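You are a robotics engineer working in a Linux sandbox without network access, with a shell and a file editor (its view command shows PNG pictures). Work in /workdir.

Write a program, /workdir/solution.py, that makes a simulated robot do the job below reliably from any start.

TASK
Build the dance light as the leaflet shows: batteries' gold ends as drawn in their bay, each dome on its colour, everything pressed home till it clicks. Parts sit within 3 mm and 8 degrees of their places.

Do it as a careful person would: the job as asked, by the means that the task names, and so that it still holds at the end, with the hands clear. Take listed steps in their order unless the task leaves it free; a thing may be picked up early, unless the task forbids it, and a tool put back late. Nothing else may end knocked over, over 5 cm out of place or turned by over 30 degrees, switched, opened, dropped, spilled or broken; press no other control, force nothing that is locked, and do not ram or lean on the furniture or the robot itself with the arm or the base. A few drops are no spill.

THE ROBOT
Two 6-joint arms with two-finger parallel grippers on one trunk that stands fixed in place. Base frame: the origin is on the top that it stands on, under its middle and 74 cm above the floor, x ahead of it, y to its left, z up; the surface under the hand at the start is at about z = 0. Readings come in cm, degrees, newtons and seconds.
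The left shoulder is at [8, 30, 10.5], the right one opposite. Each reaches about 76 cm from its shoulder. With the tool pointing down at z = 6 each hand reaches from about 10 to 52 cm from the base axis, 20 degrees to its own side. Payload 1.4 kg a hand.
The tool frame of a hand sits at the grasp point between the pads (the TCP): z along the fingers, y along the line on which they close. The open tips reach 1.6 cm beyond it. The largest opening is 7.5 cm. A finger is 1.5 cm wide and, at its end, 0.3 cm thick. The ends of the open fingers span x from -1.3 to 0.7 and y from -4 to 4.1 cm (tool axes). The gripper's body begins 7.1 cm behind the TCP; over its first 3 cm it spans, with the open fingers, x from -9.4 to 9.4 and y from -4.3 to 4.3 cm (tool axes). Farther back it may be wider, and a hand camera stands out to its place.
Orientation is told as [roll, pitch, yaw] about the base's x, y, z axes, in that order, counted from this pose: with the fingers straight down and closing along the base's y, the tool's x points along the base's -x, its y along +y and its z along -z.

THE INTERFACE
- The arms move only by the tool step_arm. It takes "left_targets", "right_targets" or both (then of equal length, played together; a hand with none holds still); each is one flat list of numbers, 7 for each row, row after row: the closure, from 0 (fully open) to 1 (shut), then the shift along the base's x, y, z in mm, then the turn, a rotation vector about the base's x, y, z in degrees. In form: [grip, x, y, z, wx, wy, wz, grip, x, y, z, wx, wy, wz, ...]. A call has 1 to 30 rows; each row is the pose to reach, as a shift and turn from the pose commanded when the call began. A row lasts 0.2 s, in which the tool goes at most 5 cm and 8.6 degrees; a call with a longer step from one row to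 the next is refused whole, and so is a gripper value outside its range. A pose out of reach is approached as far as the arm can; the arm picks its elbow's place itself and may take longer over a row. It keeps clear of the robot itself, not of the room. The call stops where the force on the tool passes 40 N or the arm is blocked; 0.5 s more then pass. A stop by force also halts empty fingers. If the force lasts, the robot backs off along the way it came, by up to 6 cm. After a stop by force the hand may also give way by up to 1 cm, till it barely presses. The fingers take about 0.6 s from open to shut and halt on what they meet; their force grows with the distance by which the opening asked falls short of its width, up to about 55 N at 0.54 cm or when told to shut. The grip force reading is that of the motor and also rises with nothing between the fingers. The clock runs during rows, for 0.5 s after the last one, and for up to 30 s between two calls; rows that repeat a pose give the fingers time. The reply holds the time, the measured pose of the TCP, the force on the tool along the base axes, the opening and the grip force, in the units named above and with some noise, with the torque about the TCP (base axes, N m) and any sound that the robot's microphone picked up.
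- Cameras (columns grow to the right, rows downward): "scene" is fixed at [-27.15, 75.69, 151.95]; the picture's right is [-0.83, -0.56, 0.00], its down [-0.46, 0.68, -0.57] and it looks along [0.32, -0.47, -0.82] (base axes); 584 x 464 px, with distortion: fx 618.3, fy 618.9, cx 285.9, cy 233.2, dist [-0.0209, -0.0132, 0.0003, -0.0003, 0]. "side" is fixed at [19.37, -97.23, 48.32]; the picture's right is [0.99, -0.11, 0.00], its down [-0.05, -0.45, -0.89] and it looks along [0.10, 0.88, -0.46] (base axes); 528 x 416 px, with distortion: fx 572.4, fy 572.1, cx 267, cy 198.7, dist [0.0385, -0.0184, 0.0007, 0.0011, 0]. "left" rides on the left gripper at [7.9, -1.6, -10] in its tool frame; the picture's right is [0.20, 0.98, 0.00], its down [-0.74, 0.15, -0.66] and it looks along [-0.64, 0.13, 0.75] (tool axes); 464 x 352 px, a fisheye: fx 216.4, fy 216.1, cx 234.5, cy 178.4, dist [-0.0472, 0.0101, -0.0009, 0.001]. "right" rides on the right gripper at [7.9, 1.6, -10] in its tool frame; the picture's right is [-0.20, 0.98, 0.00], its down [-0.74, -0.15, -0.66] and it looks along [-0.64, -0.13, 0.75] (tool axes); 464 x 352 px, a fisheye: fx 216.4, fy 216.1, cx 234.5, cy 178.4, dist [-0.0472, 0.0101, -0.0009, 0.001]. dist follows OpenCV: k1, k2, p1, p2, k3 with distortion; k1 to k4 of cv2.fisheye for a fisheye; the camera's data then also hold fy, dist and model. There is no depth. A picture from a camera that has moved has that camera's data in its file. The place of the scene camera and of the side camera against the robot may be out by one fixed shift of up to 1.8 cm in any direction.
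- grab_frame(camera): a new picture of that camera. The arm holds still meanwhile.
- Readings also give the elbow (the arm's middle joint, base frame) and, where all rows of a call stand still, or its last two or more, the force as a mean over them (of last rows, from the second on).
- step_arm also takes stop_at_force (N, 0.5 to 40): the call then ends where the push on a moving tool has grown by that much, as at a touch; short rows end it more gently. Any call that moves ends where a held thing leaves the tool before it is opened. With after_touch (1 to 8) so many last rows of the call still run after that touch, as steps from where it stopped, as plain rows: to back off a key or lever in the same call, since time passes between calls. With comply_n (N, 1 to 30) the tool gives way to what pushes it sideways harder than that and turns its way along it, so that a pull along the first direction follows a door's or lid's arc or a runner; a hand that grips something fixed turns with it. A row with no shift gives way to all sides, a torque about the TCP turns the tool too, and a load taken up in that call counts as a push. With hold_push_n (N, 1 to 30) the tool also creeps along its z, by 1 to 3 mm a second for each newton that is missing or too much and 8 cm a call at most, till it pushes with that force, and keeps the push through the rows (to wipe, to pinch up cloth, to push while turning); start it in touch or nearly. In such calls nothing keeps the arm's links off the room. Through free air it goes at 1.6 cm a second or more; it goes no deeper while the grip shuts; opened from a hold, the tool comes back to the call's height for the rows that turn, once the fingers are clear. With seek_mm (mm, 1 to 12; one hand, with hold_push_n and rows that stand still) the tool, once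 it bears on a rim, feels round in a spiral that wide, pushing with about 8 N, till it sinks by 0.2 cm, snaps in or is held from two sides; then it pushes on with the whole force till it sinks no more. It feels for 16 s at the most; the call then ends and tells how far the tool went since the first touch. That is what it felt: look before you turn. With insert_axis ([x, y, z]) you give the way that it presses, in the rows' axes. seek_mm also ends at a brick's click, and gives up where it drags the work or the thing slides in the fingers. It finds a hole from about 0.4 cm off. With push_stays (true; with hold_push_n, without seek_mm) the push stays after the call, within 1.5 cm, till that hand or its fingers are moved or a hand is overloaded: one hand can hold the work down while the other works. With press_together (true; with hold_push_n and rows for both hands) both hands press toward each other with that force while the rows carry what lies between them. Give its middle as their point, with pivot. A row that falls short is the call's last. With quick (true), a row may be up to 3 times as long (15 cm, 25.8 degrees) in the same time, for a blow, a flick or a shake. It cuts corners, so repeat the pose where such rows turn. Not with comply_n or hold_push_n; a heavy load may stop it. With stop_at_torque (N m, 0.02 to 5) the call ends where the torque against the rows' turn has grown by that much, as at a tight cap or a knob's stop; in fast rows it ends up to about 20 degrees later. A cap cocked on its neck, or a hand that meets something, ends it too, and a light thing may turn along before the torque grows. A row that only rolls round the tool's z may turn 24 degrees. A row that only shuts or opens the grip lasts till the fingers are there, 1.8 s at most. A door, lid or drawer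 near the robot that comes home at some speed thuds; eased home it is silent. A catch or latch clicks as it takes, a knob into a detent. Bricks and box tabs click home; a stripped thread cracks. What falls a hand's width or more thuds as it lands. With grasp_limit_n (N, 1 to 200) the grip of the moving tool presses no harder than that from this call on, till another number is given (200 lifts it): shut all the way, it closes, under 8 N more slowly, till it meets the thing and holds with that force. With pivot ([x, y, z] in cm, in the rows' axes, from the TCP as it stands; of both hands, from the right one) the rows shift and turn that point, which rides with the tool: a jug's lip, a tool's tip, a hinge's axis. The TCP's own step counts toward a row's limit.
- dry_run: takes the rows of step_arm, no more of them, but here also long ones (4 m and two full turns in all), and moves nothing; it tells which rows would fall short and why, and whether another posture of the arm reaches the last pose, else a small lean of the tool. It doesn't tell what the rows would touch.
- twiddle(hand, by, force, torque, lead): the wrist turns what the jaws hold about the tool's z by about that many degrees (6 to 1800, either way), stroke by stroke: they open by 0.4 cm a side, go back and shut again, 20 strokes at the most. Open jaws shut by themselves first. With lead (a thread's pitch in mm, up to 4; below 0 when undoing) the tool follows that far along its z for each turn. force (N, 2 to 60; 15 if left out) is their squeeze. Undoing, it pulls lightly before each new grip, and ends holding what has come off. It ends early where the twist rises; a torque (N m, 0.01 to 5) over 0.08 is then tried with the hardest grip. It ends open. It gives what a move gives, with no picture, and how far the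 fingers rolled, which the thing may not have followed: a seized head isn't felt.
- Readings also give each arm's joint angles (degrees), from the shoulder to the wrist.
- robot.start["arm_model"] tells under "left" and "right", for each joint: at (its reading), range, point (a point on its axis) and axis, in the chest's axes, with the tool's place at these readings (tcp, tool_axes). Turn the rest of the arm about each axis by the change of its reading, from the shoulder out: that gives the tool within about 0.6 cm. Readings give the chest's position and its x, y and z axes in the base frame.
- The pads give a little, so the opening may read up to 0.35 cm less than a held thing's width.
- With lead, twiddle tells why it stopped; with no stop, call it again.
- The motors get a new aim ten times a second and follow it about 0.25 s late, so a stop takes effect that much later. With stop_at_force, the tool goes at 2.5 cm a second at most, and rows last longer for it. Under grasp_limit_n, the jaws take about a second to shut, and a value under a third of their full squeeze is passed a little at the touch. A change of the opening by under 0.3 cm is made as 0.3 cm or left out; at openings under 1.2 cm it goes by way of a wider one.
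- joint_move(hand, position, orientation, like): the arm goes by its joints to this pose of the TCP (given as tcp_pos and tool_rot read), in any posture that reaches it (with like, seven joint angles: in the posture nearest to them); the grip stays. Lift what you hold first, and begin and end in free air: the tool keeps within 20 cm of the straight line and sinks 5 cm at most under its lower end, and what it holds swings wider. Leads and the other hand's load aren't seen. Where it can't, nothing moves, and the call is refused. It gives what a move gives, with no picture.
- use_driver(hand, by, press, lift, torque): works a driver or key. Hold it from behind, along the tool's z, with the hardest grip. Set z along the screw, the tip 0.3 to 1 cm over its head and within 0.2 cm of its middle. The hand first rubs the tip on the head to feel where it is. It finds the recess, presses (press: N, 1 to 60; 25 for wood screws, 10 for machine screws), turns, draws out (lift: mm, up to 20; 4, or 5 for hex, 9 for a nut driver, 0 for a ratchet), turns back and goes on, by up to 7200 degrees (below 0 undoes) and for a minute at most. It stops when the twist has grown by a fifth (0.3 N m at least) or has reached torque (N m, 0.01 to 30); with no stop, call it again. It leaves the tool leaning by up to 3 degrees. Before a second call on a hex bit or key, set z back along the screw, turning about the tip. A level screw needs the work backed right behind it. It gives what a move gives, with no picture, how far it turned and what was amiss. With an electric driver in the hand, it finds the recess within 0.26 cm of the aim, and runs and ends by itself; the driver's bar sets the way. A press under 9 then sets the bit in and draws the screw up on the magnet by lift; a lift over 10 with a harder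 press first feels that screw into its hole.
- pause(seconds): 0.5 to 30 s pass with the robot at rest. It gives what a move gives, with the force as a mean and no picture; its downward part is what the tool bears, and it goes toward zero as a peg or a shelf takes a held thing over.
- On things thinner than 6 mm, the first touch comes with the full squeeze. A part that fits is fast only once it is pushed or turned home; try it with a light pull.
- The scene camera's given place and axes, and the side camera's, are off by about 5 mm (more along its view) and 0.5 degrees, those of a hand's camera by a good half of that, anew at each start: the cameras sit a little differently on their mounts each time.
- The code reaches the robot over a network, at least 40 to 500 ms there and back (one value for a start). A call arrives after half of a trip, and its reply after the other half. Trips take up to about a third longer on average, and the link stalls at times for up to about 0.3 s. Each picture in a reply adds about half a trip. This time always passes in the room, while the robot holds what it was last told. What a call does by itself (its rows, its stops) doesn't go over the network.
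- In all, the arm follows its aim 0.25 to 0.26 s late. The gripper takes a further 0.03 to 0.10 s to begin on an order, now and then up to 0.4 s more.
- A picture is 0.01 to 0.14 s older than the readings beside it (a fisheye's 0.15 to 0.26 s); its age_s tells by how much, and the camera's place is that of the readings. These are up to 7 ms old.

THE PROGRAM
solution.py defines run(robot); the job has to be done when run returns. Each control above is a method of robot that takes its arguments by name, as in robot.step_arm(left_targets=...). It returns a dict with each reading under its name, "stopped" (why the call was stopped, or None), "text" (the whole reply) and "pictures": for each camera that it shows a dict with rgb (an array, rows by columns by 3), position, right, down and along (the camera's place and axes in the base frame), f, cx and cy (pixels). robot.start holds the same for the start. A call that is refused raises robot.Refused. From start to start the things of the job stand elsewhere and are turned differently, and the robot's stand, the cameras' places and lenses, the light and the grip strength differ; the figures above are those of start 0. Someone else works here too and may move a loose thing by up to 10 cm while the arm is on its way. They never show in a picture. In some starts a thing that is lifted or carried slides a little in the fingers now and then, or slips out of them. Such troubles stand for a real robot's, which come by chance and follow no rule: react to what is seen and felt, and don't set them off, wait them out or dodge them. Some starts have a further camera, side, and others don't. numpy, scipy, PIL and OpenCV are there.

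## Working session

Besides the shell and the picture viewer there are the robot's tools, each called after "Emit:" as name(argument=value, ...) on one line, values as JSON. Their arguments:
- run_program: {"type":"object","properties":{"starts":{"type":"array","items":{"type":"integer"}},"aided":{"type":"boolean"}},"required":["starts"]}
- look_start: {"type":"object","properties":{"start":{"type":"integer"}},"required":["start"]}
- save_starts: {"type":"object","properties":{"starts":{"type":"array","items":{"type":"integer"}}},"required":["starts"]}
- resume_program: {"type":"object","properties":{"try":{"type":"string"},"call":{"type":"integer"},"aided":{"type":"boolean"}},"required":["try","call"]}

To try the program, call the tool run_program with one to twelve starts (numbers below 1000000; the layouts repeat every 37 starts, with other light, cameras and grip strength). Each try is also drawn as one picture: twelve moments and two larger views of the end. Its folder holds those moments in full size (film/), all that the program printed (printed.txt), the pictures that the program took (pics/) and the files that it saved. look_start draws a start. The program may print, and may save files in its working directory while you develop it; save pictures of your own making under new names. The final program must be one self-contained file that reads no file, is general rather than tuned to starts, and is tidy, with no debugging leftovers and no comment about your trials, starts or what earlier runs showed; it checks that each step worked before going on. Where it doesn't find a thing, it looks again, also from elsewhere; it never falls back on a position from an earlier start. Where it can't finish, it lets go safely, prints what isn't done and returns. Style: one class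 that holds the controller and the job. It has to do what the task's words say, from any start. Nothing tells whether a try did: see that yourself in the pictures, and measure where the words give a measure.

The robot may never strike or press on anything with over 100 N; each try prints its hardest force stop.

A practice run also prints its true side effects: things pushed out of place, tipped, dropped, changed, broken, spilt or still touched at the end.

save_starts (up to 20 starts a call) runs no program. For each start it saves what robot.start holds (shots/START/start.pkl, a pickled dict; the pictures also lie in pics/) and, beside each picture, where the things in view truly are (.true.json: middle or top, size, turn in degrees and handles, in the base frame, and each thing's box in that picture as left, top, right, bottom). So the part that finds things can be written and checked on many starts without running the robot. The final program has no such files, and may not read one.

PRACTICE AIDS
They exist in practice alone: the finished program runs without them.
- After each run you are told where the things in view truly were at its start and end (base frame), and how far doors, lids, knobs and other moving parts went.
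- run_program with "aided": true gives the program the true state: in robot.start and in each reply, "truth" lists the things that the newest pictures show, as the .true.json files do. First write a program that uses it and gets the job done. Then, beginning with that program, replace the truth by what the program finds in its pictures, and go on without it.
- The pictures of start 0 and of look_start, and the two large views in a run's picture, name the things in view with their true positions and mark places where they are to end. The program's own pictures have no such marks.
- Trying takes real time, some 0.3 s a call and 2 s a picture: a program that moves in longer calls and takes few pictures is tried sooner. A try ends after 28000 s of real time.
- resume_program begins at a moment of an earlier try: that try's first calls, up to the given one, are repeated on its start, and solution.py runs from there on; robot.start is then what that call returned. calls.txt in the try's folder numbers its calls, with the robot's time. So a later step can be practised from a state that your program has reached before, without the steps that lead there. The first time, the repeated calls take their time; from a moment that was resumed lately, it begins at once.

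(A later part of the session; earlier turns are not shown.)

```bash
cd /workdir && cat src/m_plan.py src/p_job.py
```

```text
    # ---- planning

    def place_of(self, part):
        for arm in self.arms:
            if arm.held is part:
                return self.tool(arm) @ part.grasp
        return self.kit @ part.seat if part.built else part.pose

    def rate(self, arm, part, tools, grip, goal=None):
        """How good each pose of the tool is for taking or leaving a part, or for pressing it home at a goal."""
        shape, tools = tools.shape[:-2], tools.reshape(-1, 4, 4)
        score = np.full(len(tools), -np.inf)
        slant = angle_between(tools[:, :3, :3] @ arm.seat[:3, 3], Z)
        able = np.flatnonzero((tools[:, 2, 2] < 0.35) & (np.abs(tools[:, 2, 1]) < 0.55) & ((slant < 62) | (goal is None)))
        q = self.postures(arm, tools[able])
        able, q = able[joint_margin(q) > 2], q[joint_margin(q) > 2]
        margin = np.minimum(joint_margin(q), joint_margin(self.postures(arm, shift(0, 0, HOVER) @ tools[able])))
        if len(able):
            width = grip.opening if goal is None else min(grip.opening, grip.width + RELEASE_GAP)
            balls = hand_balls(arm.side, width, width - grip.width)
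            gap = self.gap(arm, q, balls, part, sag=0.15 * (goal is not None))
            ease = roominess(gap) + np.minimum(margin, 12) / 6 - 8 * np.abs(tools[able, 2, 1])
            ease -= np.maximum(65 - q[:, 2], 0) / (20 if goal is None else 7) + np.maximum(np.abs(q[:, 0]) - 85, 0) / 12
            for failure in self.failures:
                ease -= 1.5 * np.exp(-(norm((tools[able] - failure)[:, :3].reshape(-1, 12) * np.tile([4, 4, 4, 0.6], 3))) ** 2 / 2)
            if goal is not None:
                wound = wind_up(arm.side, q, goal[:3, 3], 22)
                ease -= np.abs(wound).max(1) / 12 + np.maximum(np.abs(wound).max(1) - MOST_WIND_UP, 0) / 2
                ease -= np.maximum(slant[able] - 40, 0) / 8 + 20 * (joint_margin(q + wound) < 0)
                ease += 4 * np.minimum(np.minimum(self.own_gap(arm, q, balls) - 1.5, 2 * self.own_gap(arm, q + wound, balls)), 0)
            score[able] = np.where((gap > -self.squeeze) & (margin > 1), ease, -np.inf)
        return score.reshape(shape)

    def options(self, arm, part, pose, holds, grip, home=False):
        """For each way to hold the part at a pose, the best pose of the tool and its score."""
        level = pose if part.kind == 'cover' else frame(pose[:3, 3], pose[:3, 2])
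        tools = level @ spins(part.kind) @ holds[:, None]
        scores = self.rate(arm, part, tools, grip, pose if home else None)
        return tools[np.arange(len(holds)), scores.argmax(1)], scores.max(1)

    def ends(self, part, pose, arms, home=False, starts=None):
        """The options of each arm and grip for one end of a part's way; only those that are usable at the other, if given."""
        def usable(holds, key):
            return holds if starts is None else np.where(starts[key][1][:, None, None] > starts[key][1].max() - 12, holds, np.nan)
        return {(arm.name, k): self.options(arm, part, pose, usable(grip.holds, (arm.name, k)), grip, home)
                for arm in arms for k, grip in enumerate(grips(part.kind)) if grip.firm or not home}

    def carry(self, part, starts, finishes):
        """The best way to carry a part in one grasp, from the options at both ends."""
        plans = []
        for name, k in sorted(starts.keys() & finishes.keys()):
            grip, (takes, taking), (leaves, leaving) = grips(part.kind)[k], starts[name, k], finishes[name, k]
            best = (taking + leaving + grip.merit).argmax()
            plans.append(Record(arm=self.arms[name == 'right'], grip=grip, height=grip.heights[best], rest=None,
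                                take=takes[best], leave=leaves[best], taking=taking[best],
                                score=taking[best] + leaving[best] + grip.merit[best]))
        return max(plans, key=lambda plan: plan.score)

    def free_spots(self, part):
        """Places with room all round on the table or a mat."""
        places = np.stack(combinations(np.arange(12, 48, 2.0), np.arange(-50, 51, 2.0)), 1)
        spots = np.c_[places, ground(self.room.floors, places)]
        size = 6.5 if part.kind in ('ball', 'cover', 'spindle') else 4.5
        around = spots[:, None] + np.vstack([circle(size, 0, 12), circle(size / 2, 0, 7), circle(0, 0, 1)])
        even = (ground(self.room.floors, around) == spots[:, 2:]) & (at_cells(mean_over(self.room.open, (9, 9)), around) > 0.7)
        return spots[even.all(1) & (clearance(around + 0.5 * Z, np.zeros(20), self.solids(part) + ROBOT_FEET) > 0.45)]

    def rests(self, part, homes, stride):
        """Poses in which to lay or stand a part, with how well it can be carried home from each; the best first."""
        kind, spots, rests = KINDS[part.kind], self.random.permutation(self.free_spots(part))[:50], []
        ways = [resting_poses(part.kind, 30)[len(kind.stands):]]
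        ways += [shift(0, 0, kind.foot) @ turn(2, np.arange(0, 180, 30))] if kind.foot is not None else []
        for resting in ways if len(spots) else ():
            poses = (shift(spots)[:, None] @ resting).reshape(-1, 4, 4)
            worth = np.full(len(poses), -np.inf)
            for (name, k), (_, leaving) in homes.items():
                arm, grip = self.arms[name == 'right'], grips(part.kind)[k]
                holds, balls = turn(2, [0, 180]) @ grip.holds[:, None], hand_balls(arm.side, grip.opening)
                over_table = (apply(resting[0] @ holds, balls[:, :3])[..., 2] - balls[:, 3]).min(2).max(1)
                hope = leaving + grip.merit + roominess(over_table)
                order = np.argsort(-hope)
                usable = order[np.sort(np.unique(grip.leans[order], return_index=True)[1])][:10]
                scores = self.rate(arm, part, poses[:, None, None] @ holds[usable], grip).max(2)
                worth = np.maximum(worth, (scores + (leaving + grip.merit)[usable]).max(1))
            order = np.argsort(-worth)[:np.isfinite(worth).sum()]
            rests += [(worth[k], poses[k]) for k in np.r_[order[:4], order[4:40:4], order[40::stride]]]
        return sorted(rests, key=lambda rest: -rest[0])

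    def plan(self, part, arms):
        """How to carry a part home, or else to a rest from where that is easier."""
        starts, homes = self.ends(part, part.pose, arms), self.ends(part, self.kit @ part.seat, self.arms, True)
        best = self.carry(part, starts, homes)
        if part.kind == 'bulb' and 0.14 < abs(part.pose[2, 2]) < 0.97:  # it is too small for its tilt to be seen well
            best.score -= 5
        ideal = max((leaving + grips(part.kind)[k].merit).max() for (_, k), (_, leaving) in homes.items())
        if best.score < min(ideal + 4 - RELAY_COST, GOOD_ENOUGH):
            for worth, pose in self.rests(part, homes, 40):
                if worth - RELAY_COST > best.score + 0.3:
                    plan = self.carry(part, starts, self.ends(part, pose, arms, starts=starts))
                    if np.isfinite(plan.score):
                        plan.rest, plan.score = pose, min(plan.score + 1 - min(plan.taking, 0), worth) - RELAY_COST
                        best = max(best, plan, key=lambda plan: plan.score)
        if not np.isfinite(best.score):
            best.arm = min(arms, key=lambda arm: -arm.side * part.pose[1, 3])
        return best

    def easiest(self, steps):
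        """Of the steps that may come next and the loose parts for them, the pair that is easiest to do."""
        pairs = [(step, part) for step in steps for part in alike(self.parts, step) if not part.built]
        if not pairs:
            raise Setback('no %s is to be found' % steps[0].kind)
        if len(pairs) == 1:
            return pairs[0]
        starts = {id(part): part for _, part in pairs}
        starts = {key: self.ends(part, part.pose, self.arms) for key, part in starts.items()}
        homes = {id(step): self.ends(step, self.kit @ step.seat, self.arms, True) for step in steps}
        return max(pairs, key=lambda pair: max(self.carry(pair[1], starts[id(pair[1])], homes[id(pair[0])]).score, -9)
                   - 3 * pair[0].attempts)
    # ---- the job

    def get_ready(self):
        for arm in self.arms:
            self.follow(arm, [PARKED])
        for arm in self.arms:
            self.calibrate(arm)

    def battery_seats(self):
        """The poses of the batteries, as they are drawn on the floor of their bay."""
        arm, sides = self.arms[int(apply(self.kit, BAY)[1] < 0)], np.zeros(2)
        for reach in (22, 25, 28) * 2:
            for view in self.tour(arm, list(self.viewpoints(arm, apply(self.kit, BAY), reach, 25, 3000)[:1])):
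                if self.sight_kit(arm, view) is not None:
                    sides += [gold_side(view, self.kit, seat) for seat in BATTERY_SEATS]
            self.note('gold', sides)
            if np.abs(sides).min() > 0.2:
                return [frame([BAY[0], seat, 2.1], side * Y) for seat, side in zip(BATTERY_SEATS, sides)]
        raise Setback('the drawing in the battery bay cannot be made out')

    def recover(self):
        """Frees the hands after a setback and takes the arms out of the way."""
        for arm in self.arms:
            if arm.held and arm.held.fast:
                self.let_go(arm, built=True)
            if arm.held:
                self.set_grip(arm, 0)
                if self.is_held(arm):
                    self.put_aside(arm)
                else:
                    self.parts = [part for part in self.parts if part is not arm.held]
                    self.let_go(arm)
        for arm in sorted(self.arms, key=lambda arm: -np.abs(arm.q - PARKED).max()):
            self.park(arm)

    def persist(self, action):
        """Tries an action till it has worked."""
        for attempt in range(ATTEMPTS):
            try:
                if attempt:
                    self.recover()
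                return action()
            except (Setback, ValueError, self.robot.Refused) as setback:
                print('Setback: %s' % setback)
        raise Setback('gave up')

    def steps_left(self):
        """For each stage that is not complete, the steps that are still to do."""
        stages = [[step for step in steps if not any(part.fast and part.seat is step.seat for part in self.parts)]
                  for steps in self.stages]
        return [steps for steps in stages if steps]

    def do_one(self):
        """Does one of the steps that may come next."""
        if self.unfastened():
            return self.fasten(self.unfastened()[0])
        for steps in self.steps_left()[:1]:
            if len([part for part in self.parts if part.kind == steps[0].kind and not part.built]) < len(steps):
                self.take_stock()
            step, part = self.easiest(steps)
            self.note('=====', step.kind, step.colour, step.seat[:3, 3], part.pose[:3, 3])
            step.attempts, part.seat = step.attempts + 1, step.seat
            self.build_in(part)

    def prepare(self):
        self.persist(self.get_ready)
        self.persist(self.take_stock)
        for step, seat in zip(self.stages[0], self.persist(self.battery_seats)):
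            step.seat = seat

    def build(self):
        """Does the steps of the leaflet in their order; within a stage the order is free."""
        try:
            self.prepare()
            while self.steps_left() and self.reply['time'] < PATIENCE:
                self.persist(self.do_one)
        except Setback:
            pass
        self.stand_clear()
        left = [' '.join(filter(None, (step.colour, step.kind))) for steps in self.steps_left() for step in steps]
        print('Not done: ' + ', '.join(left) if left else 'The dance light is built.')

    def stand_clear(self):
        """Ends with empty hands, away from the work."""
        try:
            self.persist(self.recover)
        except Setback:
            for arm in self.arms:
                self.set_grip(arm, OPENING)


def run(robot):
    DanceLight(robot).build()
```

```bash
cd /workdir && cat src/n_handle.py
```

```text
    # ---- handling a part

    def inspect(self, arm, part):
        """Looks closely at a loose part, from as many sides as it takes to be sure how it lies."""
        middle, views = middle_of(part.kind, part.pose), []
        reach = 22 if part.kind in ('ball', 'cover') else 16
        choices = np.vstack([self.viewpoints(arm, middle, reach + more, 48, 2000, 1.5) for more in (0, 5, 11)])
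        sights = (self.tool(arm, choices) @ arm.seat)[:, :3, 3] - middle
        cost, apart, fit = 2 * angle_between(sights, Z) + 10 * norm(sights), np.full(len(choices), 45.0), -1
        for _ in range(min(5, len(choices))):
            best = (cost + np.abs(choices - arm.q).max(1) - 7 * np.minimum(apart, 35 + 5 * len(views))).argmin()
            apart = np.minimum(apart, angle_between(sights, sights[best]))
            views += self.tour(arm, [choices[best]])
            if len(views) >= 2 + (part.kind in ('knob', 'ball', 'spindle')):
                pose, fit, lead = locate_closely(views, part, levels_near(self.room.floors + self.deck(), middle))
                self.note('inspect', len(views), middle_of(part.kind, pose) - middle, pose[:3, 2], fit, lead)
                if fit > KINDS[part.kind].least + 0.2 and lead > 0.1 or fit < KINDS[part.kind].least - 0.15 or len(views) > 3:
                    break
        if fit < KINDS[part.kind].least:
            self.mistakes.append(part)
            self.parts = [other for other in self.parts if other is not part]
            raise Setback('the %s is not where it was seen' % part.kind)
        part.pose = pose

    def resight(self, views, part, pose, axes, spread, sways=(0,)):
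        """Where a part is, and how well it fits there, going by pictures that are all taken from about one side."""
        poses = axes @ turn(1, np.array(sways)) @ invert(axes) @ pose
        rough = scan(views, part, poses, 0.6, 0.08, middle_of(part.kind, pose) - views[-1].pose[:3, 3], 0.15)[0]
        pose = refine(views, part.kind, rough, rough @ invert(pose) @ axes, spread, (0.15, 0.1, 0.1))
        return pose, match(views, part.kind, pose)

    def pick(self, part, plan):
        """Takes hold of a part, with a last look at it from just above."""
        arm, middle, take = plan.arm, middle_of(part.kind, part.pose), plan.take
        self.set_grip(arm, plan.grip.opening)
        self.travel(arm, self.postures(arm, shift(0, 0, HOVER) @ take))
        view = mask_hand(self.look(arm), arm.width + 0.2, 0)
        if not hidden(view, middle[None], self.room.solids + kit_solids(self.kit)[:4])[0]:
            pose, fit = self.resight([view], part, part.pose, shift(middle), [0.15, 0.15, 0.1, 0.5, 0.5, 1.5])
            self.note('hover', middle_of(part.kind, pose) - middle, fit, looks_right([view], part, pose))
            if fit + looks_right([view], part, pose) < -0.05:
                raise Setback('the %s is no longer under the hand' % part.kind)
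            if fit > 0.35 + 0.1 * (part.kind == 'ball'):
                take, part.pose = pose @ invert(part.pose) @ take, pose
        self.glide(arm, shift(0, 0, 0.7) @ take)
        self.glide(arm, take, 0.25)
        self.settle(arm, take, FINGER_TIP * Z, [0.13, 0.13, 0.16], 3)
        self.set_grip(arm, 0, grasp_limit_n=GRIP_FORCE if plan.grip.firm else NIP_FORCE)
        if plan.grip.width == NIP_WIDTH:
            self.nip_deeper(arm)
        grasp = invert(self.tool(arm)) @ part.pose
        pinch = apply(grasp, plan.height * Z)
        arm.held, part.grip, part.pinch, part.grasp = part, plan.grip, pinch * [1, 0, 1], shift(0, -pinch[1], 0) @ grasp
        part.built = False
        self.note('shut', arm.width, pinch)
        if not self.is_held(arm) or plan.grip.firm and arm.width < plan.grip.width - 0.25:
            self.let_go(arm)
            raise Setback('the fingers missed the %s' % part.kind)

    def nip_deeper(self, arm):
        """Goes deeper over the ball's globe till the opening shows that the fingertips have enough of it."""
        for _ in range(2):
            if NIP_WIDTH - 1.3 < arm.width < NIP_WIDTH - 0.12:
                now, wanted = np.sqrt(BALL_LYING ** 2 - (np.array([arm.width, NIP_WIDTH]) + 0.15) ** 2 / 4)
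                self.note('nip', arm.width, now - wanted)
                self.set_grip(arm, OPENING)
                self.glide(arm, self.tool(arm) @ shift(0, 0, min(now - wanted, 0.7)), 0.15)
                self.set_grip(arm, 0)

    def lift(self, arm):
        self.glide(arm, shift(0, 0, 1) @ self.tool(arm), 0.4)
        self.glide(arm, shift(0, 0, HOVER - 0.5) @ self.tool(arm))

    def is_held(self, arm):
        grip = arm.held.grip
        return grip.play[0] < arm.width - grip.width < grip.play[1]

    def see_held(self, arm, views, sways=(0,)):
        """Learns from pictures how the part sits in the fingers."""
        part, tool = arm.held, self.tool(arm)
        if not self.is_held(arm):
            raise Setback('the %s has slipped' % part.kind)
        views = [mask_hand(view, arm.width + 0.3, 0) for view in views]
        for view in views:
            view.pose, view.plain = tool @ invert(view.tool) @ view.pose, False
        before = tool @ part.grasp
        pose, fit = self.resight(views, part, before, tool @ shift(part.pinch), [0.1, 0.1, 0.1, 0.7, 1.5, 0.7], sways)
        part.grasp = invert(tool) @ pose
        self.note('held', apply(pose, KINDS[part.kind].nose * Z) - apply(before, KINDS[part.kind].nose * Z),
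                  angle_between(pose[:3, 2], before[:3, 2]), fit, arm.width)

    def see_ball(self, arm, goal):
        """Learns how the ball hangs over the spindle, with the other hand's camera looking on from the side."""
        other, spindle = self.other(arm), next(part for part in self.parts if part.kind == 'spindle')
        if is_parked(other):
            target = goal[:3, 3] - 2 * Z
            choices = np.vstack([self.viewpoints(other, target, reach, 88, 5000) for reach in (20, 24, 28, 33)])
            sights = (self.tool(other, choices) @ other.seat)[:, :3, 3] - target
            cost = 2 * np.abs(angle_between(sights, Z) - 78) - 90 * np.abs(unit(sights) @ self.tool(arm)[:3, 1]) + 2 * norm(sights)
            view = next((view for q in choices[np.argsort(cost)[:4]] for view in self.tour(other, [q])), None)
            if view is None:
                return
        else:
            view = self.look(other)
        place = goal @ invert(arm.held.seat) @ spindle.seat
        seen, fit = self.resight([view], spindle, place, place, [0.1, 0.1, 0.1, 0.05, 0.05, 0.05])
        self.note('spindle', (seen - place)[:3, 3], fit, view.pose[:3, 3] - goal[:3, 3], self.tool(arm)[:3, 1])
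        if fit > 0.3:
            view.pose = place @ invert(seen) @ view.pose
        view.field, view.tool = view.free, self.tool(arm)
        self.see_held(arm, [self.look(arm), view], np.arange(-26, 27, 2))

    def holding_at(self, arm, goal, like):
        """The tool's pose, near another, that puts the held part at a goal."""
        part = arm.held
        return nearest_twin(part.kind, goal, like @ part.grasp) @ invert(part.grasp)

    def bring_over(self, arm, leave):
        """Holds the part over its seat and looks at both; gives the seat's pose and the tool's pose there."""
        part, checked = arm.held, False
        for _ in range(4):
            goal = self.kit @ part.seat
            above = shift(0, 0, KINDS[part.kind].clear + 1.5) @ self.holding_at(arm, goal, leave)
            aside = shift(2.5 * unit(self.kit[:3, :3] @ (HUB - part.seat[:3, 3] + 0.1 * X) * [1, 1, 0]) + 1.5 * Z) @ above
            q = self.postures(arm, np.array([aside, shift(0, 0, 1.5) @ above, above]))
            q = q[joint_margin(q) > 0]
            if not len(q):
                raise NoWay('the place of the %s is out of reach' % part.kind)
            self.travel(arm, q[np.minimum(self.gap(arm, q), 1.0).argmax()])
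            self.forget_kit(0.05, 0.15)
            views = [self.look(arm)]
            kit = self.sight_kit(arm, views[0])
            if kit is None and not checked:
                self.find_base(arm)
                checked = True
            elif norm((self.kit @ part.seat - goal)[:3, 3]) < 1:
                self.glide(arm, above)
                views.append(self.look(arm))
                kit = next(kit for kit in (self.sight_kit(arm, views[1]), kit, self.kit) if kit is not None)
                self.see_held(arm, views)
                goal = kit @ part.seat
                if part.kind == 'ball':
                    self.see_ball(arm, goal)
                tool = self.holding_at(arm, goal, leave)
                if joint_margin(self.postures(arm, tool)) > -1:
                    return goal, tool
            (leave,), (score,) = self.options(arm, part, self.kit @ part.seat, invert(part.grasp)[None], part.grip, True)
            if not score > -3:
                break
        raise Setback('the %s cannot be brought over its place in this grasp' % part.kind)

    def press_home(self, arm, point, forces):
        """Presses the held part down where it is, harder and harder till it clicks, and eases off without pulling."""
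        tool, sunk = self.tool(arm), 0.1
        for force in forces:
            if not arm.held.fast:
                self.press(arm, tool, point, force)
                sunk = max(0.1, (tool - self.tool(arm))[2, 3] - FLEX * force)
                self.note('press', force, (self.tool(arm) - tool)[:3, 3], arm.force, arm.held.fast, self.reply['stopped'])
        self.press(arm, shift(0, 0, -sunk) @ tool, point, 0)

    def peck(self, arm, goal, tool):
        """Feels for the hole, always where it most likely is, and presses there; True once the part sits in it."""
        part, kind = arm.held, KINDS[arm.held.kind]
        nose, mouth = apply(part.grasp, kind.nose * Z), apply(goal, kind.nose * Z)
        swings = part.kind == 'ball'  # it is held so far from its nose that a touch may turn it in the fingers
        steps = np.arange(-0.72, 0.73, 0.04)
        holes = np.stack(combinations(steps, steps, steps[::2]), 1).reshape(len(steps) ** 2, -1, 3)
        sight = unit(apply(tool, arm.seat[:3, 3]) - mouth)
        doubt = ((0.08 + 0.012 * norm(nose - part.pinch)) ** 2 * np.eye(3) + 0.17 ** 2 * np.outer(sight, sight)
                 + 0.08 ** 2 * np.outer(Z, Z))
        # How likely it is that the hole is at each place and depth, and that this grasp can make the part click, or cannot.
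        belief = np.multiply.outer([0.9, 0.1], (1 + (holes @ np.linalg.inv(doubt) * holes).sum(-1) / 4) ** -3.5)
        places, depths = holes[:, 0] * [1, 1, 0], holes[0, :, 2]
        nearness = np.exp(-(norm(places[:, None] - places) / kind.catch) ** 2 / 2)
        bias, presses = np.zeros(3), 0

        def miss():
            return apply(self.tool(arm), nose) - mouth

        def likely(height):
            return (1 + (height / 0.1) ** 2 / 3) ** -2
        self.glide(arm, shift(0, 0, kind.clear + 0.4) @ tool, 0.4)
        for count in range(14):
            sought = belief[int(belief[1].sum() > 0.7 * belief.sum())]
            aim = places[(nearness @ sought.sum(1)).argmax()] + Z * np.average(depths, weights=sought.sum(0))
            if count:
                self.glide(arm, shift(miss() * [1, 1, 0] + (aim[2] + kind.rim + 0.35) * Z) @ tool, 0.3)
                if swings:
                    self.see_ball(arm, goal)
                    nose, tool = apply(part.grasp, kind.nose * Z), self.holding_at(arm, goal, tool)
            seated = shift(aim - bias) @ tool
            hover = shift(0, 0, kind.rim + (0.3 if count else 0.45)) @ seated
            self.glide(arm, hover, 0.3)
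            self.settle(arm, hover, nose, [0.08, 0.08, 0.27], 2)
            way = self.line(arm, shift(0, 0, kind.rim - 0.2) @ seated)
            for height in (kind.rim / 2, 0) if swings else (0,):
                self.press(arm, shift(0, 0, height) @ seated, mouth, 2, way)
                touch, way = miss(), ()
                if touch[2] > aim[2] + height + 0.3:
                    break
            bias += 0.5 * (touch - aim) * [1, 1, 0]
            inside = 0.9 * np.exp(-(norm(places - touch * [1, 1, 0]) / (1.2 * kind.catch)) ** 3)[:, None]
            sunk = belief * inside * likely(touch[2] - depths - 0.08)
            stuck = belief * (1 - inside) * (likely(touch[2] - depths - kind.rim + 0.08) + 0.003)
            chance = sunk[0].sum() / (sunk + stuck).sum()
            self.note('peck', aim, touch, arm.force[2], chance, sunk[1].sum() / (sunk + stuck).sum())
            if not part.fast and not (-0.9 < touch[2] < kind.rim + 0.7 + 9 * (count < 2) and self.is_held(arm)):
                break
            if chance > 0.12 or part.fast:
                self.press_home(arm, mouth, (18, 25) if chance > 0.4 else (18,))
                sunk[0] *= 0.03 if chance > 0.4 else 0.2
                presses += 1
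            if part.fast:
                return True
            if swings and touch[2] < aim[2] + 0.4:
                self.see_ball(arm, goal)
                if norm((self.place_of(part) - goal)[:3, 3]) < 0.55:
                    return True
            elif sunk.sum() > 0.9 * (sunk + stuck).sum():
                return True
            belief = (sunk + stuck) / (sunk + stuck).sum()
            if presses > 3 or self.unfastened():
                break
        self.glide(arm, shift(miss() * [1, 1, 0] + (kind.clear + 1.5) * Z) @ tool, 0.5)
        return False

    def hook(self, arm, goal, tool):
        """Sets the cover into its close recess with one corner first, then presses; True once it has clicked."""
        inset, height, tilt, yaw = HOOKING.T
        for count, (x, y) in enumerate(2 * [(1, 1), (-1, -1), (1, -1), (-1, 1)]):
            corner, steep = goal @ shift(PLATE * [x, y, 0]), 1 + 0.3 * (count > 3)
            tools = (corner @ shift(-x * inset, -y * inset, height) @ turn(0, -2.7 * y * steep * tilt)
                     @ turn(1, 4.8 * x * steep * tilt) @ turn(2, yaw) @ invert(corner) @ tool)
            q = self.postures(arm, tools[1:])
            if not joint_margin(q).min() > -1 or not self.is_held(arm):
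                continue
            self.glide(arm, tools[0], 0.3)
            self.settle(arm, tools[0], apply(invert(tool), corner[:3, 3]), [0.1, 0.1, 0.25], 2)
            load = np.minimum(np.arange(len(q)) / 3, 1)[:, None] * wind_up(arm.side, q[0], goal[:3, 3], 4)
            self.send(arm, self.lead(arm, q) + load)
            self.note('hook', count, untwist(invert(goal) @ self.tool(arm) @ invert(tool) @ goal), arm.force)
            self.press_home(arm, goal[:3, 3], (18, 25))
            if arm.held.fast:
                return True
            self.glide(arm, shift(0, 0, 1.2) @ self.tool(arm), 0.4)
        return False

    def insert(self, part, plan):
        """Leaves the held part in its place, pressed home if this grasp can do that."""
        feel = self.hook if part.kind == 'cover' else self.peck
        for _ in range(3 if part.kind in ('cover', 'ball') else 2):
            if feel(plan.arm, *self.bring_over(plan.arm, plan.leave)):
                return self.let_go(plan.arm, built=True)
            if self.unfastened():
                raise Setback('a %s has come loose' % self.unfastened()[0].kind)
        raise Setback('the %s did not click home' % part.kind)

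    def unfastened(self):
        return [part for part in self.parts if part.built and not part.fast]

    def fasten(self, part):
        """Takes a part that sits loose in its place in the grasp that is best for pressing, and presses it home."""
        self.find_base(self.arms[int(self.kit[1, 3] < 0)])
        homes = self.ends(part, self.kit @ part.seat, self.arms, True)
        plan = self.carry(part, homes, homes)
        part.pose, plan.take = shift(0, 0, 0.3) @ self.kit @ part.seat, shift(0, 0, 0.3) @ plan.take
        self.note('fasten', part.kind, plan.arm.name, plan.take[:3, 2], plan.score)
        try:
            if not np.isfinite(plan.score):
                raise NoWay('there is no way to press the %s' % part.kind)
            self.pick(part, plan)
        except Setback:
            part.built = False
            self.failures.append(plan.leave)
            raise
        self.press_home(plan.arm, part.pose[:3, 3], (18, 26))
        if part.fast:
            return self.let_go(plan.arm, built=True)
        self.failures.append(plan.leave)
        self.lift(plan.arm)
        self.insert(part, plan)

    def lay_down(self, arm, rest, leave):
        part = arm.held
        tool, middle = self.holding_at(arm, rest, leave), middle_of(part.kind, rest)
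        self.travel(arm, self.postures(arm, shift(0, 0, HOVER) @ tool))
        self.glide(arm, shift(0, 0, 0.5) @ tool)
        self.press(arm, tool, middle, 2)
        self.press(arm, self.tool(arm), middle, 0)
        part.pose = shift((self.tool(arm) - tool)[:3, 3] * [1, 1, 0]) @ rest
        self.let_go(arm)

    def put_aside(self, arm):
        """Lays down what the hand holds, where it can well be taken again."""
        part = arm.held
        rests = [rest for _, rest in self.rests(part, self.ends(part, self.kit @ part.seat, self.arms, True), 3)]
        as_held = shift(0, 0, -(skin(part.kind, 8) @ (self.tool(arm) @ part.grasp)[2, :3]).min())
        as_held[:3, :3] = (self.tool(arm) @ part.grasp)[:3, :3]
        for count, rest in enumerate(2 * (rests + list(shift(self.free_spots(part)) @ as_held))):
            (leave,), (score,) = self.options(arm, part, rest, invert(part.grasp)[None], part.grip)
            if score > 2 - count / 50:
                return self.lay_down(arm, rest, leave)
        raise Setback('there is no place for the %s' % part.kind)

    def let_go(self, arm, built=False):
        self.set_grip(arm, arm.held.grip.width + RELEASE_GAP)
        arm.held.built, arm.held = built, None
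        self.lift(arm)

    def build_in(self, part):
        """Brings a loose part home, by way of a better place on the table if need be."""
        for _ in range(4):
            arm, pose = self.plan(part, self.arms).arm, part.pose
            self.inspect(arm, part)
            plan = self.plan(part, self.arms if angle_between(pose[:3, 2], part.pose[:3, 2]) > 40 else [arm])
            if plan.arm is not arm:
                continue
            if not np.isfinite(plan.score):
                self.squeeze = min(self.squeeze + 0.2, 1.0)
                raise Setback('there is no way to take the %s' % part.kind)
            self.note('plan', plan.arm.name, plan.rest is None or plan.rest[:3, 3], plan.score, plan.grip.width, plan.take[:3, 2], plan.leave[:3, 2],
                      self.postures(plan.arm, plan.leave))
            try:
                self.pick(part, plan)
                self.lift(plan.arm)
                self.squeeze = SQUEEZE
                if plan.rest is None:
                    return self.insert(part, plan)
                self.lay_down(plan.arm, plan.rest, plan.leave)
            except Setback:
                self.failures += [plan.take, plan.leave]
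                raise
        raise Setback('the %s could not be brought into a good grasp' % part.kind)
```

```bash
cd /workdir && cat lg.py t92.py t91.py t90.py t28.py; cat mk.py; ls runs | grep 036
```

```text
import sys,re,glob
run=glob.glob(f'/workdir/runs/{sys.argv[1]}')[0]; a=int(sys.argv[2]) if len(sys.argv)>2 else 0; b=int(sys.argv[3]) if len(sys.argv)>3 else 99999
skip=sys.argv[4].split(',') if len(sys.argv)>4 else []
for l in open(run+'/log.txt'):
    m=re.match(r'\[(\d+) \d+s\] (\S+)',l)
    if m and a<=int(m.group(1))<=b and m.group(2) not in skip:
        l=re.sub(r' +',' ',l.rstrip()).replace('[ ','[').replace(' ]',']').replace(' None',''); l=re.sub(r'(?<![0-9])0\.(?=[0-9])','.',l)
        print(re.sub(r' \d+s\]',']',l)[:int(sys.argv[5]) if len(sys.argv)>5 else 150])
from t90 import *
from t89 import snap
E=pickle.load(open('eps_%s.pkl'%sys.argv[1],'rb'))
def dense(side,width):
    zs=np.arange(1.6,-7.01,-.2); th=np.interp(-zs,-FINGER[:,0],FINGER[:,3]); ed=np.interp(-zs,-FINGER[:,0],FINGER[:,4])
    P=[(e,s*(width/2+t*f),z,np.interp(z,(-3,0),(.2,0))) for z,t,e in zip(zs,th,ed) for f in np.linspace(0,1,8) for s in(1,-1)]
    R=[(-9.4,y,z,0) for y in np.arange(-4.3,4.31,.215) for z in np.arange(-7.1,-10.2,-.3)]
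    return np.array(P),np.array(R)
out=[]
for e in E:
    ns=sorted(int(f.split('snap')[1][:-4]) for f in glob.glob(e.run+'/snap*.pkl')); d=snap(os.path.basename(e.run),max(n for n in ns if n<=e.n)) if (os:=__import__('os')) else 0
    h=e.v['held']; kit=kit_pose(e.v['state'][34:]); goal=kit@h['seat']
    tool=nearest_twin(e.kind,goal,e.v['tool']@h['grasp'])@invert(h['grasp']); side=1 if e.v['arm']=='left' else -1
    S=[s for p in d.parts if p.built and norm(p.seat[:3,3]-h['seat'][:3,3])>1 for s in part_solids(p.kind,kit@p.seat)]+kit_solids(kit)[4:]
    S=[s for s in S if norm((s.pose-goal)[:2,3])>1]
    r=[]
    for b in (hand_balls(side,h['grip'].width),*dense(side,h['grip'].width)):
        D=np.min([distance(s,apply(tool,b[:,:3])) for s in S],0)-b[:,3]; r+=[(D.min(),b[D.argmin(),:3])]
    out.append((min(r[1][0],r[2][0]),e,r))
for g,e,r in sorted(out,key=lambda o:o[0])[:int(sys.argv[2])]:
    z=[p[5] for p in e.pecks]
    print(e.run.split('start')[1],e.n,'lean%.0f'%e.lean,'old %.2f'%r[0][0],'fing %.2f'%r[1][0],r[1][1].round(1),'rack %.2f'%r[2][0],'OK' if e.clicked else '--',' '.join('%d'%round(100*x) for x in z[:6]))
"""raw hand views at episodes: t91.py prefix start:call ..."""
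from dev import *
import vz
ims=[]
for a in sys.argv[2:]:
    s,n=a.split(':'); v=[v for v in views(f'{sys.argv[1]}_start{s}') if v.call<=int(n)][-1]
    im=v.rgb.copy()
    if v.held:
        p=v.tool@v.held['grasp']; c=face(v,apply(p,0.6*Z),2.2,50); c=cv2.resize(c,(150,150)); im[:150,:150]=c
    ims.append(vz.lab(im,a))
vz.save('a',vz.grid(ims,3))
"""bulb episodes: gap of the hand to the base by distance from the tip"""
from t50 import *
def eps(run):
    L=lines(run); V=[{k:x for k,x in v.items() if k in('call','held','tool','arm','q','state')} for v in stream(run+'/views.pkl') if v['held']]
    E=[]; cur=None
    for n,w,l in L:
        if w=='held':
            if cur is None or cur.pecks and cur.kind!='ball':
                v=[v for v in V if v['call']<=n][-1]
                cur=Record(run=run,n=n,kind=v['held']['kind'],v=v,held=nums(l),pecks=[],presses=[],end='',clicked=False); E.append(cur)
        elif cur and w=='peck': cur.pecks.append(nums(l))
        elif cur and w=='press': cur.presses.append(nums(l))
        elif cur and w=='snap': cur.clicked=True
        elif cur and w=='fasten': cur.end='F'; cur=None
        elif w in('=====','Setback:'): cur=None
    return E
if __name__=='__main__':
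  out=[]
  for run in sorted(glob.glob('/workdir/runs/'+sys.argv[1])):
    for e in eps(run):
        if e.kind!=sys.argv[2]: continue
        h=e.v['held']; kit=kit_pose(e.v['state'][34:]); goal=kit@h['seat']
        tool=nearest_twin(e.kind,goal,e.v['tool']@h['grasp'])@invert(h['grasp']); side=1 if e.v['arm']=='left' else -1
        b=hand_balls(side,h['grip'].width); P=apply(tool,b[:,:3]); D=np.min([distance(s,P) for s in kit_solids(kit)],0)-b[:,3]; r=norm(b[:,:3]-[0,0,1.6])
        g=invert(h['grasp']); lean=angle_between(g[:3,2],-Z); low=apply(g,[[x,0,1.6] for x in(-.75,.75)])[:,2].min()
        e.gaps=[D[(r>=a)&(r<c)].min() for a,c in((0,2),(2,5),(5,9),(9,99))]; e.lean,e.low=lean,low; out.append(e)
  pickle.dump(out,open('eps_%s.pkl'%sys.argv[2],'wb'))
  for e in sorted(out,key=lambda e:min(e.gaps[1:])):
    z=[p[5] for p in e.pecks]
    print(e.run.split('start')[1],e.n,e.v['arm'][0],'lean%.0f low%.2f'%(e.lean,e.low),np.array(e.gaps),'OK' if e.clicked else '--',e.end,len(e.presses),' '.join('%d'%round(100*x) for x in z))
from dev import *
run,a,b=sys.argv[1],int(sys.argv[2]),int(sys.argv[3])
for n,name,k,o in calls(run):
    if a<=n<=b and 'time' in o:
        h='left' if 'left_targets' in k or k.get('hand')=='left' or k.get('camera')=='left' else 'right'
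        rows=len(k.get(h+'_targets',[]))//7
        print(n,name[:4],h[0],rows,'t',o.get('time'),np.array(o[h+'_tcp_pos']),np.array(o[h+'_tool_rot']),'F',np.array(o[h+'_ft_force']),'w',o[h+'_gripper_width'],o.get('heard') or '',o.get('stopped') or '')
"""solution.py = core + dev harness, self-contained. usage: mk.py [only kinds comma] """
import sys,re
exec(open('/workdir/build.py').read())
core=open('/workdir/core.py').read(); dev=open('/workdir/dev.py').read()
dev=dev[dev.index('np.set_printoptions'):dev.index('def stream')].replace('core.print=s.say',"globals()['print']=s.say")
dev=re.sub(r'(?<![\w.\'])print\(','builtins.print(',dev)
extra=sys.argv[1] if len(sys.argv)>1 else 'pass'
open('/workdir/solution.py','w').write(core[:core.index('def run(robot)')]+'import builtins,pickle,time,traceback\n'+dev+f'def run(robot):\n    d=Dev(robot); {extra}\n    d.build()\n')
036_start39
036_start42
036_start44
036_start45
036_start53
036_start54
036_start55
036_start56
036_start57
036_start58
036_start59
036_start60
```

```bash
cd /workdir && cat src/d_partvision.py
```

```text
# ---------------------------------------------------------------- seeing the parts

TINTS = np.array([[0.58, 1.0, 0.6], [0.58, -1.0, 0.6], [0.58, 0, -1.2]], np.float32)


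def looks(view):
    """For each thing that a pixel may show, the pixels that look like it."""
    if not hasattr(view, 'looks'):
        rgb = balanced(view) + 1
        grey = (view.free > 0) & (np.ptp(rgb, axis=2) < 0.15 * rgb.max(2)) & (rgb.max(2) > 60)
        cast = np.median(rgb[grey], 0) if grey.any() else np.full(3, 100)
        rgb /= cast * np.clip(1, *np.array([0.9, 1.4]) * rgb[view.free > 0].mean() / cast.mean())
        hue, saturation, value = np.moveaxis(cv2.cvtColor(rgb, cv2.COLOR_RGB2HSV), -1, 0)
        around = cv2.morphologyEx(value, cv2.MORPH_OPEN, np.ones((25, 25), np.uint8))
        contrast = np.abs(value - cv2.GaussianBlur(value, (0, 0), 2)) / (value + 0.3)

        def tinted(low, high, least, most):
            return (hue > low) & (hue < high) & (saturation > least) & (saturation < most)
        masks = dict(colour_masks(view, 0.38), mat=tinted(150, 198, 0.16, 0.55), tub=tinted(198, 230, 0.16, 0.55),
                     wood=tinted(15, 55, 0.22, 0.6) & (value > 0.8), gold=tinted(25, 58, 0.45, 1),
                     table=(saturation < 0.1) & (value > 0.5), paper=(saturation < 0.2) & (value > 1.15),
                     grey=saturation < 0.2, white=(saturation < 0.33) & (value > np.clip(1.3 * around, 0.9, 1.15)),
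                     pale=np.clip(2.5 * (value - np.maximum(around, 0.75) - 0.15), 0, 1) * (saturation < 0.33),
                     glitter=np.clip(20 * contrast - 0.3, 0, 1) * (saturation < 0.5), edge=norm(edge_field(view) / 10000))
        view.looks = {name: np.uint8(mask * 255.0) for name, mask in masks.items()}
    return view.looks


def look_at(view, name, pixels):
    """From 0 to 1: how much the pixels have the named look."""
    return sample(looks(view)[name], pixels) * np.float32(1 / 255)


def edge_field(view):
    """For each pixel the doubled direction of its edge, as a vector that grows to length one with the contrast."""
    if not hasattr(view, 'edges'):
        tints = cv2.GaussianBlur(view.rgb.astype(np.float32), (0, 0), 1.0) @ TINTS
        across, down = cv2.Sobel(tints, -1, 1, 0, ksize=1), cv2.Sobel(tints, -1, 0, 1, ksize=1)
        xx, yy, xy = (across * across).sum(2), (down * down).sum(2), (across * down).sum(2)
        view.grain = np.percentile((xx + yy)[view.free > 0], 35)
        field = np.dstack([xx - yy, 2 * xy]) / (xx + yy + 5 * view.grain + 30)[..., None]
        view.edges = np.round(field * 10000).astype(np.int16)
    return view.edges


def edge_match(view, pixels, normals):
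    """From -1 to 1: how well the picture's edges run along an outline."""
    field = sample(edge_field(view), pixels) / 10000
    x, y = normals[..., 0], normals[..., 1]
    return field[..., 0] * (x * x - y * y) + field[..., 1] * 2 * x * y


def outline(view, kind, pose, spacing=0.16):
    """A part's outline in a picture: points in the part's axes, their pixels, and the outward normals there."""
    eye = frame(view.pose[:3, 3], pose[:3, 3] - view.pose[:3, 3])
    to_eye = invert(eye) @ pose
    hulls = []
    for piece in pieces(kind):
        local = apply(to_eye, piece)
        flat = (local[:, :2] / local[:, 2:] * to_eye[2, 3]).astype(np.float32)
        order = cv2.convexHull(flat, returnPoints=False)[:, 0]
        order = np.r_[order, order[0]]
        hulls.append((piece[order], flat[order]))
    points, tangents, counts, lens = [], [], [], apply(invert(pose), view.pose[:3, 3])
    for index, (corners, flat) in enumerate(hulls):
        run = np.r_[0, np.cumsum(norm(np.diff(flat, axis=0)) + 1e-6)]
        marks = np.linspace(0, run[-1], int(np.clip(run[-1] / spacing, 8, 70 if kind == 'ball' else 110)), endpoint=False) + 0.03
        side = np.minimum(np.searchsorted(run, marks) - 1, len(run) - 2)
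        share = ((marks - run[side]) / np.diff(run)[side])[:, None]
        spots, keep = flat[side] + share * np.diff(flat, axis=0)[side], np.ones(len(marks), bool)
        for other, (_, rim) in enumerate(hulls[:3] if kind == 'ball' else hulls):
            if kind == 'ball' and index > 2:  # the flat ends of its stub and its socket show against the ball too
                keep &= lens[2] / corners[0, 2] > 1.8
            elif other != index and kind != 'cover':
                along = unit(np.diff(rim, axis=0))
                away = spots[:, None] - rim[:-1]
                keep &= (away[..., 0] * along[:, 1] - away[..., 1] * along[:, 0]).max(1) > 0.06
        step = np.diff(corners, axis=0)[side]
        counts.append(len(marks))
        points.append((corners[side] + share * step)[keep])
        tangents.append(unit(step)[keep])
    bright = (np.arange(sum(map(len, points))) < len(points[0])) & (kind == 'bulb')
    points, tangents = np.vstack(points), np.vstack(tangents)
    if kind == 'bulb' and lens[2] < 0:  # its underside is dark metal, so the white ends at the near rim
        mirror = np.eye(3) - 2 * np.outer(*[unit(lens * [1, 1, 0])] * 2)
        under = bright & (points[:, 2] < 1e-6)
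        points[under], tangents[under] = points[under] @ mirror, tangents[under] @ mirror
    pixels = project(view, apply(pose, points))
    normals = unit(project(view, apply(pose, points + 0.01 * tangents)) - pixels)[:, ::-1] * [1, -1]
    seen = is_free(view, pixels)
    bright &= view.plain and eye[2, 2] < -0.5
    return Record(points=points[seen], pixels=pixels[seen], normals=normals[seen], bright=bright[seen],
                  share=seen.mean(), length=counts[0] * seen.mean())


def matches(views, kind, pose, shifts):
    """How well a part explains the edges in the pictures, at each of some small shifts from a pose."""
    total, weight = np.zeros(len(shifts)), 0.05
    for view in views:
        rim = outline(view, kind, pose)
        if len(rim.points):
            middle = middle_of(kind, pose)
            pixels = rim.pixels + (project(view, middle + shifts) - project(view, middle))[:, None]
            fit = edge_match(view, pixels, rim.normals)
            if rim.bright.any():
                inner, outer = (sample(view.rgb, pixels + k * rim.normals)[..., 0] + 15.0 for k in (-1.3, 1.3))
                fit = np.where(rim.bright, np.minimum(fit, np.tanh(4 * np.log(inner / outer))), fit)
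            total += rim.share * (fit - 0.3).sum(1) / rim.length
            weight += rim.share
    return 0.3 * weight / (weight + 0.1) + total / weight


def match(views, kind, pose):
    return matches(views, kind, pose, np.zeros((1, 3)))[0]


def scan(views, part, poses, reach, step, normal=Z, caution=0.04):
    """The poses, each shifted across the normal by up to reach to where it fits best; the best first."""
    steps = step * np.arange(-(reach // step), reach // step + 1)
    shifts = apply(frame(np.zeros(3), normal), np.stack(combinations(steps, steps, [0]), 1))
    found = []
    for pose in poses:
        fit = matches(views, part.kind, pose, shifts) - caution * norm(shifts) / reach
        pose = shift(shifts[fit.argmax()]) @ pose
        found.append((fit.max() + looks_right(views, part, pose), pose))
    return [pose for _, pose in sorted(found, key=lambda item: -item[0])]


def colour_steps(view, rim, reach):
    """Where across an outline the colour changes most, and by how much against the picture's grain."""
    steps = np.arange(-reach - 1, reach + 1.01, 0.25)
    line = rim.pixels[:, None] + steps[:, None] * rim.normals[:, None]
    sideways = rim.normals[:, None, ::-1] * [1, -1]
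    profile = sum(sample(view.rgb, line + k * sideways).astype(np.float32) for k in (-1, 0, 1)) @ TINTS / 3
    change = gaussian_filter1d(profile, 3, axis=1, order=1, mode='nearest')
    change = 8 * norm(change) * ~(rim.bright[:, None] & (change[..., 0] > 0))
    edge_field(view)
    change /= np.sqrt(view.grain + 6)
    favour = np.log(change + 0.1) - 0.35 * (steps / reach) ** 2
    peaks = (change[:, 4:-4] >= change[:, 3:-5]) & (change[:, 4:-4] >= change[:, 5:-3])
    peak = np.where(peaks, favour[:, 4:-4], -9).argmax(1) + 4
    before, top, after = (change[np.arange(len(peak)), peak + k] for k in (-1, 0, 1))
    offsets = steps[peak] + 0.25 * np.clip((before - after) / (2 * (before - 2 * top + after) - 1e-9), -1, 1)
    return offsets, top * peaks.any(1)


def refine(views, kind, pose, axes, spread, reaches=(0.3, 0.15, 0.1)):
    """Fits a part's outline to the pictures. It may shift and turn along the given axes by about the given spread."""
    change, rest = np.zeros(6), invert(axes) @ pose
    for search in reaches:
        pose = axes @ twist(change) @ rest
        nudged = np.array([axes @ twist(change + 1e-3 * e) @ rest for e in np.eye(6)])
        normal, right = np.diag(1 / np.square(spread)), -change / np.square(spread)
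        for view in views:
            rim = outline(view, kind, pose)
            if len(rim.points) < 6:
                continue
            reach = max(1.5, round(2 * search * view.focal[0] / norm(pose[:3, 3] - view.pose[:3, 3])) / 2)
            offsets, strength = colour_steps(view, rim, reach)
            slope = 1e3 * ((project(view, apply(nudged, rim.points)) - rim.pixels) * rim.normals).sum(-1).T
            slope = np.c_[slope, np.ones(len(slope))]
            weight = np.clip(strength / 3 - 0.6, 0, 1) / np.where((kind == 'ball') & (norm(rim.points) < 4), 1.1, 0.6) ** 2
            leeway = np.r_[0.07, 0.07, 0.07, 0.3, 0.3, 0.3, 0.3]
            step = np.zeros(7)
            for _ in range(3):
                trust = weight / (1 + ((offsets - slope @ step) / (0.3 * reach)) ** 2)
                mine, pull = slope.T @ (slope * trust[:, None]), slope.T @ (trust * offsets)
                step = np.linalg.solve(mine + np.diag(1 / np.r_[0.3, 0.3, 0.3, 10, 10, 10, 0.3] ** 2), pull)
            soften = np.linalg.inv(np.eye(7) + mine * leeway ** 2)
            normal, right = normal + (soften @ mine)[:6, :6], right + (soften @ pull)[:6]
        change = change + np.linalg.solve(normal, right)
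    return axes @ twist(change) @ rest


def swatch(views, pose, radius, height):
    """The mean colour of a band round a part."""
    total, weight = np.full(3, 1e-3), 1e-5
    for view in views:
        eye = apply(invert(pose), view.pose[:3, 3])
        angle = np.radians(heading(eye) + np.array([-30, 0, 30]))
        pixels = project(view, apply(pose, np.c_[radius * np.cos(angle), radius * np.sin(angle), np.full(3, height)]))
        shares = is_free(view, pixels) * (1.01 - unit(eye)[2] ** 2)
        total, weight = total + shares @ sample(view.rgb, pixels), weight + shares.sum()
    return total / weight


def warmth(colour):
    return ((colour[0] + colour[1]) / 2 - colour[2]) / (colour.max() + 10)


def hole_below(views, pose):
    """Above zero if the lower end of the knob shows a dark hole and the upper end none."""
    total = 0
    for view in views:
        facing = unit(view.pose[:3, 3] - pose[:3, 3]) @ pose[:3, 2]
        face = np.vstack([circle(radius, 1.8 * (facing > 0), 8) for radius in (0.15, 0.7)])
        pixels = project(view, apply(pose, face))
        if is_free(view, pixels).all():
            middle, rim = sample(view.rgb, pixels).reshape(2, -1).mean(1) + 10
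            total -= facing * (0.88 - middle / rim)
    return total


def looks_right(views, part, pose):
    """A mark, about zero if all is well, for how the part's colours and its two ends suit the pose."""
    wrong, count = 0, 1e-3
    for view in views:
        across = KINDS[part.kind].width * unit(np.cross(pose[:3, 2], view.pose[:3, 3] - pose[:3, 3]))
        for look, height in KINDS[part.kind].coat:
            pixels = project(view, apply(pose, height * Z) + np.outer([-0.25, 0, 0.25], across))
            free = is_free(view, pixels)
            wrong, count = wrong + free @ (1 - look_at(view, look or part.colour, pixels)), count + free.sum()
    mark = -0.6 * wrong / count
    if part.kind == 'bulb':
        mark += 0.15 * np.tanh(12 * (warmth(swatch(views, pose, 0.6, 1.5)) - warmth(swatch(views, pose, 0.7, 0.5))))
    if part.kind == 'knob':
        mark += 0.15 * np.tanh(5 * hole_below(views, pose) - 10 * max(abs(warmth(swatch(views, pose, 1.0, 0.9))) - 0.06, 0))
    return mark


def merit_of(views, part, pose):
    return match(views, part.kind, pose) + looks_right(views, part, pose)


def globe_marks(view, centres):
    """How well the ball's globe suits a picture at each of the centres."""
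    ring = apply(frame(np.zeros(3), centres[0] - view.pose[:3, 3]), circle(1, 0, 60))
    inner, rim, outer = (project(view, centres[:, None] + radius * ring) for radius in (3.3, 3.97, 4.6))
    marks = edge_match(view, rim, unit(outer - inner)) + (look_at(view, 'glitter', inner) - look_at(view, 'glitter', outer)) / 2
    return (marks * is_free(view, rim)).mean(1)


def stub_marks(view, centre, ways):
    """How well the ball's stub suits a picture if it points each of the ways from the globe's centre."""
    eye = unit(view.pose[:3, 3] - centre)
    height, side = combinations((4.3, 4.7, 5.1, 5.5), (-0.95, -0.45, 0, 0.45, 0.95))
    offsets = height[:, None] * ways[:, None] + side[:, None] * unit(np.cross(ways, eye))[:, None]
    pixels = project(view, centre + offsets)
    beside = norm(np.cross(unit(centre + offsets - view.pose[:3, 3]), centre - view.pose[:3, 3])) > 4.1
    weight = np.where(beside, 1, 0.3 * (offsets @ eye > 0)) * is_free(view, pixels) * np.where(abs(side) > 0.9, 1, 0.5)
    marks = edge_match(view, pixels, unit(pixels[:, -1:] - pixels[:, -5:-4])) - 0.2
    return (weight * marks).mean(1) * norm(np.cross(ways, eye))


def end_marks(view, centre, ways):
    """How well the smooth end of the stub, or the dark hole of the socket, suits a picture if the stub points each way."""
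    facing = ways @ unit(view.pose[:3, 3] - centre)
    across = unit(np.cross(ways, (0.6, 0.8, 0.01)))
    ring = circle(1, 0, 14)[:, :2] @ np.stack([across, np.cross(ways, across)], 1)
    ends = centre + ways * np.where(facing > 0, 5.85, -4.25)[:, None]
    middle, face, rim = (project(view, ends[:, None] + radius * ring) for radius in (0.2, 0.65, 0.93))
    inner, outer = (sample(view.rgb, pixels).mean(2) + 15.0 for pixels in (middle, face))
    plain = 0.5 - 4 * np.abs(np.log(outer * np.roll(outer, 7, 1) / inner.mean(1)[:, None] ** 2)).mean(1)
    holed = 0.5 * np.tanh(2 * np.log(outer.min(1) / inner.max(1)))
    marks = edge_match(view, rim, unit(rim - middle)).mean(1) - 0.2 + np.where(facing > 0, np.maximum(plain, -0.5), holed)
    return 0.4 * np.maximum(marks, 0) * np.clip(3 * abs(facing) - 1, 0, 1) * is_free(view, rim).mean(1)


def locate_ball(views, place, levels, reach):
    """As locate, for the ball, which may rest at any tilt: first its globe, then its stub."""
    def find_globe(heights):
        centres = np.stack(combinations(*(place[:2, None] + reach * steps), np.unique(levels[:, None] + heights)), 1)
        marks = np.mean([globe_marks(view, centres) for view in views], 0)
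        return centres[marks.argmax()], marks.max()
    steps, count, stands = np.arange(-1, 1.01, 0.1), np.arange(5000), KINDS['ball'].stands
    ways = (turn(2, 137.508 * count) @ turn(1, np.degrees(np.arccos(1 - 1.7 * count / len(count)))))[:, :3, 2]
    centre, marks = find_globe([BALL_LYING, max(stands)])[0], 0
    for view in views:
        nudges = apply(frame(np.zeros(3), centre - view.pose[:3, 3]), np.stack(combinations(steps, steps, [0]), 1))
        seen = centre + nudges[(globe_marks(view, centre + nudges) - 0.1 * norm(nudges) ** 2).argmax()]
        marks = marks + stub_marks(view, seen, ways) + end_marks(view, seen, ways)
    way = ways[marks.argmax()]
    upright = angle_between(way, Z) < 10
    centre, fit = find_globe(stands if upright else [BALL_LYING])
    return frame(centre, Z if upright else way), fit, marks.max() - marks[angle_between(ways, way) > 25].max()


def locate(views, part, place, levels, reach, step, tips=(0,)):
    """Finds how a part rests on one of the levels near a place.

    Gives the pose, how well it fits, and by how much that is better than with the part turned quite otherwise.
    """
    kind, rivals = part.kind, []
    if kind == 'ball':
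        return locate_ball(views, place, levels, reach)
    poses = (shift(*place[:2], levels)[:, None] @ resting_poses(kind, step, tips)).reshape(-1, 4, 4)
    for pose in scan(views, part, poses, reach, max(0.12, reach / 15)):
        if len(rivals) < 4 and all(angle_between(pose[:3, 2], other[:3, 2]) + 60 * abs(pose[2, 3] - other[2, 3]) > 40
                                   for other in rivals):
            rivals.append(pose)
    poses = [refine(views, kind, pose, shift(middle_of(kind, pose)), [0.2, 0.2, 0.1, 0.5, 0.5, 10], (0.2, 0.15, 0.1))
             for pose in rivals]
    merits = np.array([merit_of(views, part, pose) for pose in poses])
    pose = poses[merits.argmax()]
    others = angle_between(np.array(poses)[:, :3, 2], pose[:3, 2]) > 50
    return pose, merits.max(), merits.max() - merits[others].max(initial=0)


def locate_closely(views, part, levels):
    """As locate, near where the part is thought to be; it may also lean on something."""
    kind, place = part.kind, middle_of(part.kind, part.pose)
    pose, fit, lead = locate(views, part, place, levels, 1.2, 15)
    if fit < KINDS[kind].least + 0.1:
        place = middle_of(kind, locate(views, part, place, levels, 2.6, 20)[0])
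        pose, fit, lead = max((pose, fit, lead), locate(views, part, place, levels, 1.0, 15), key=lambda found: found[1])
    if kind == 'ball':
        pose = refine(views, kind, pose, shift(pose[:3, 3]), [0.2, 0.2, 0.06] + 3 * [0.5 if pose[2, 2] > 0.99 else 4])
        return pose, min(fit, match(views, kind, pose) + 0.2), lead
    if kind == 'bulb' and len(levels) == 1 and fit > KINDS[kind].least:
        return pose, fit, lead
    if fit < 0.7 and kind in ('bulb', 'dome', 'battery'):
        pose, fit, lead = max((pose, fit, lead), locate(views, part, place, levels, 1.2, 20, (-24, 24)),
                              key=lambda found: found[1] - 0.06 * (found[0] is not pose))
    leaning = refine(views, kind, pose, shift(middle_of(kind, pose)), [0.3, 0.3, 0.3, 12, 12, 12], (0.3, 0.2, 0.15, 0.1))
    gain = merit_of(views, part, leaning) - fit
    return (leaning, fit + gain, lead) if gain > 0.06 else (pose, fit, lead)
```

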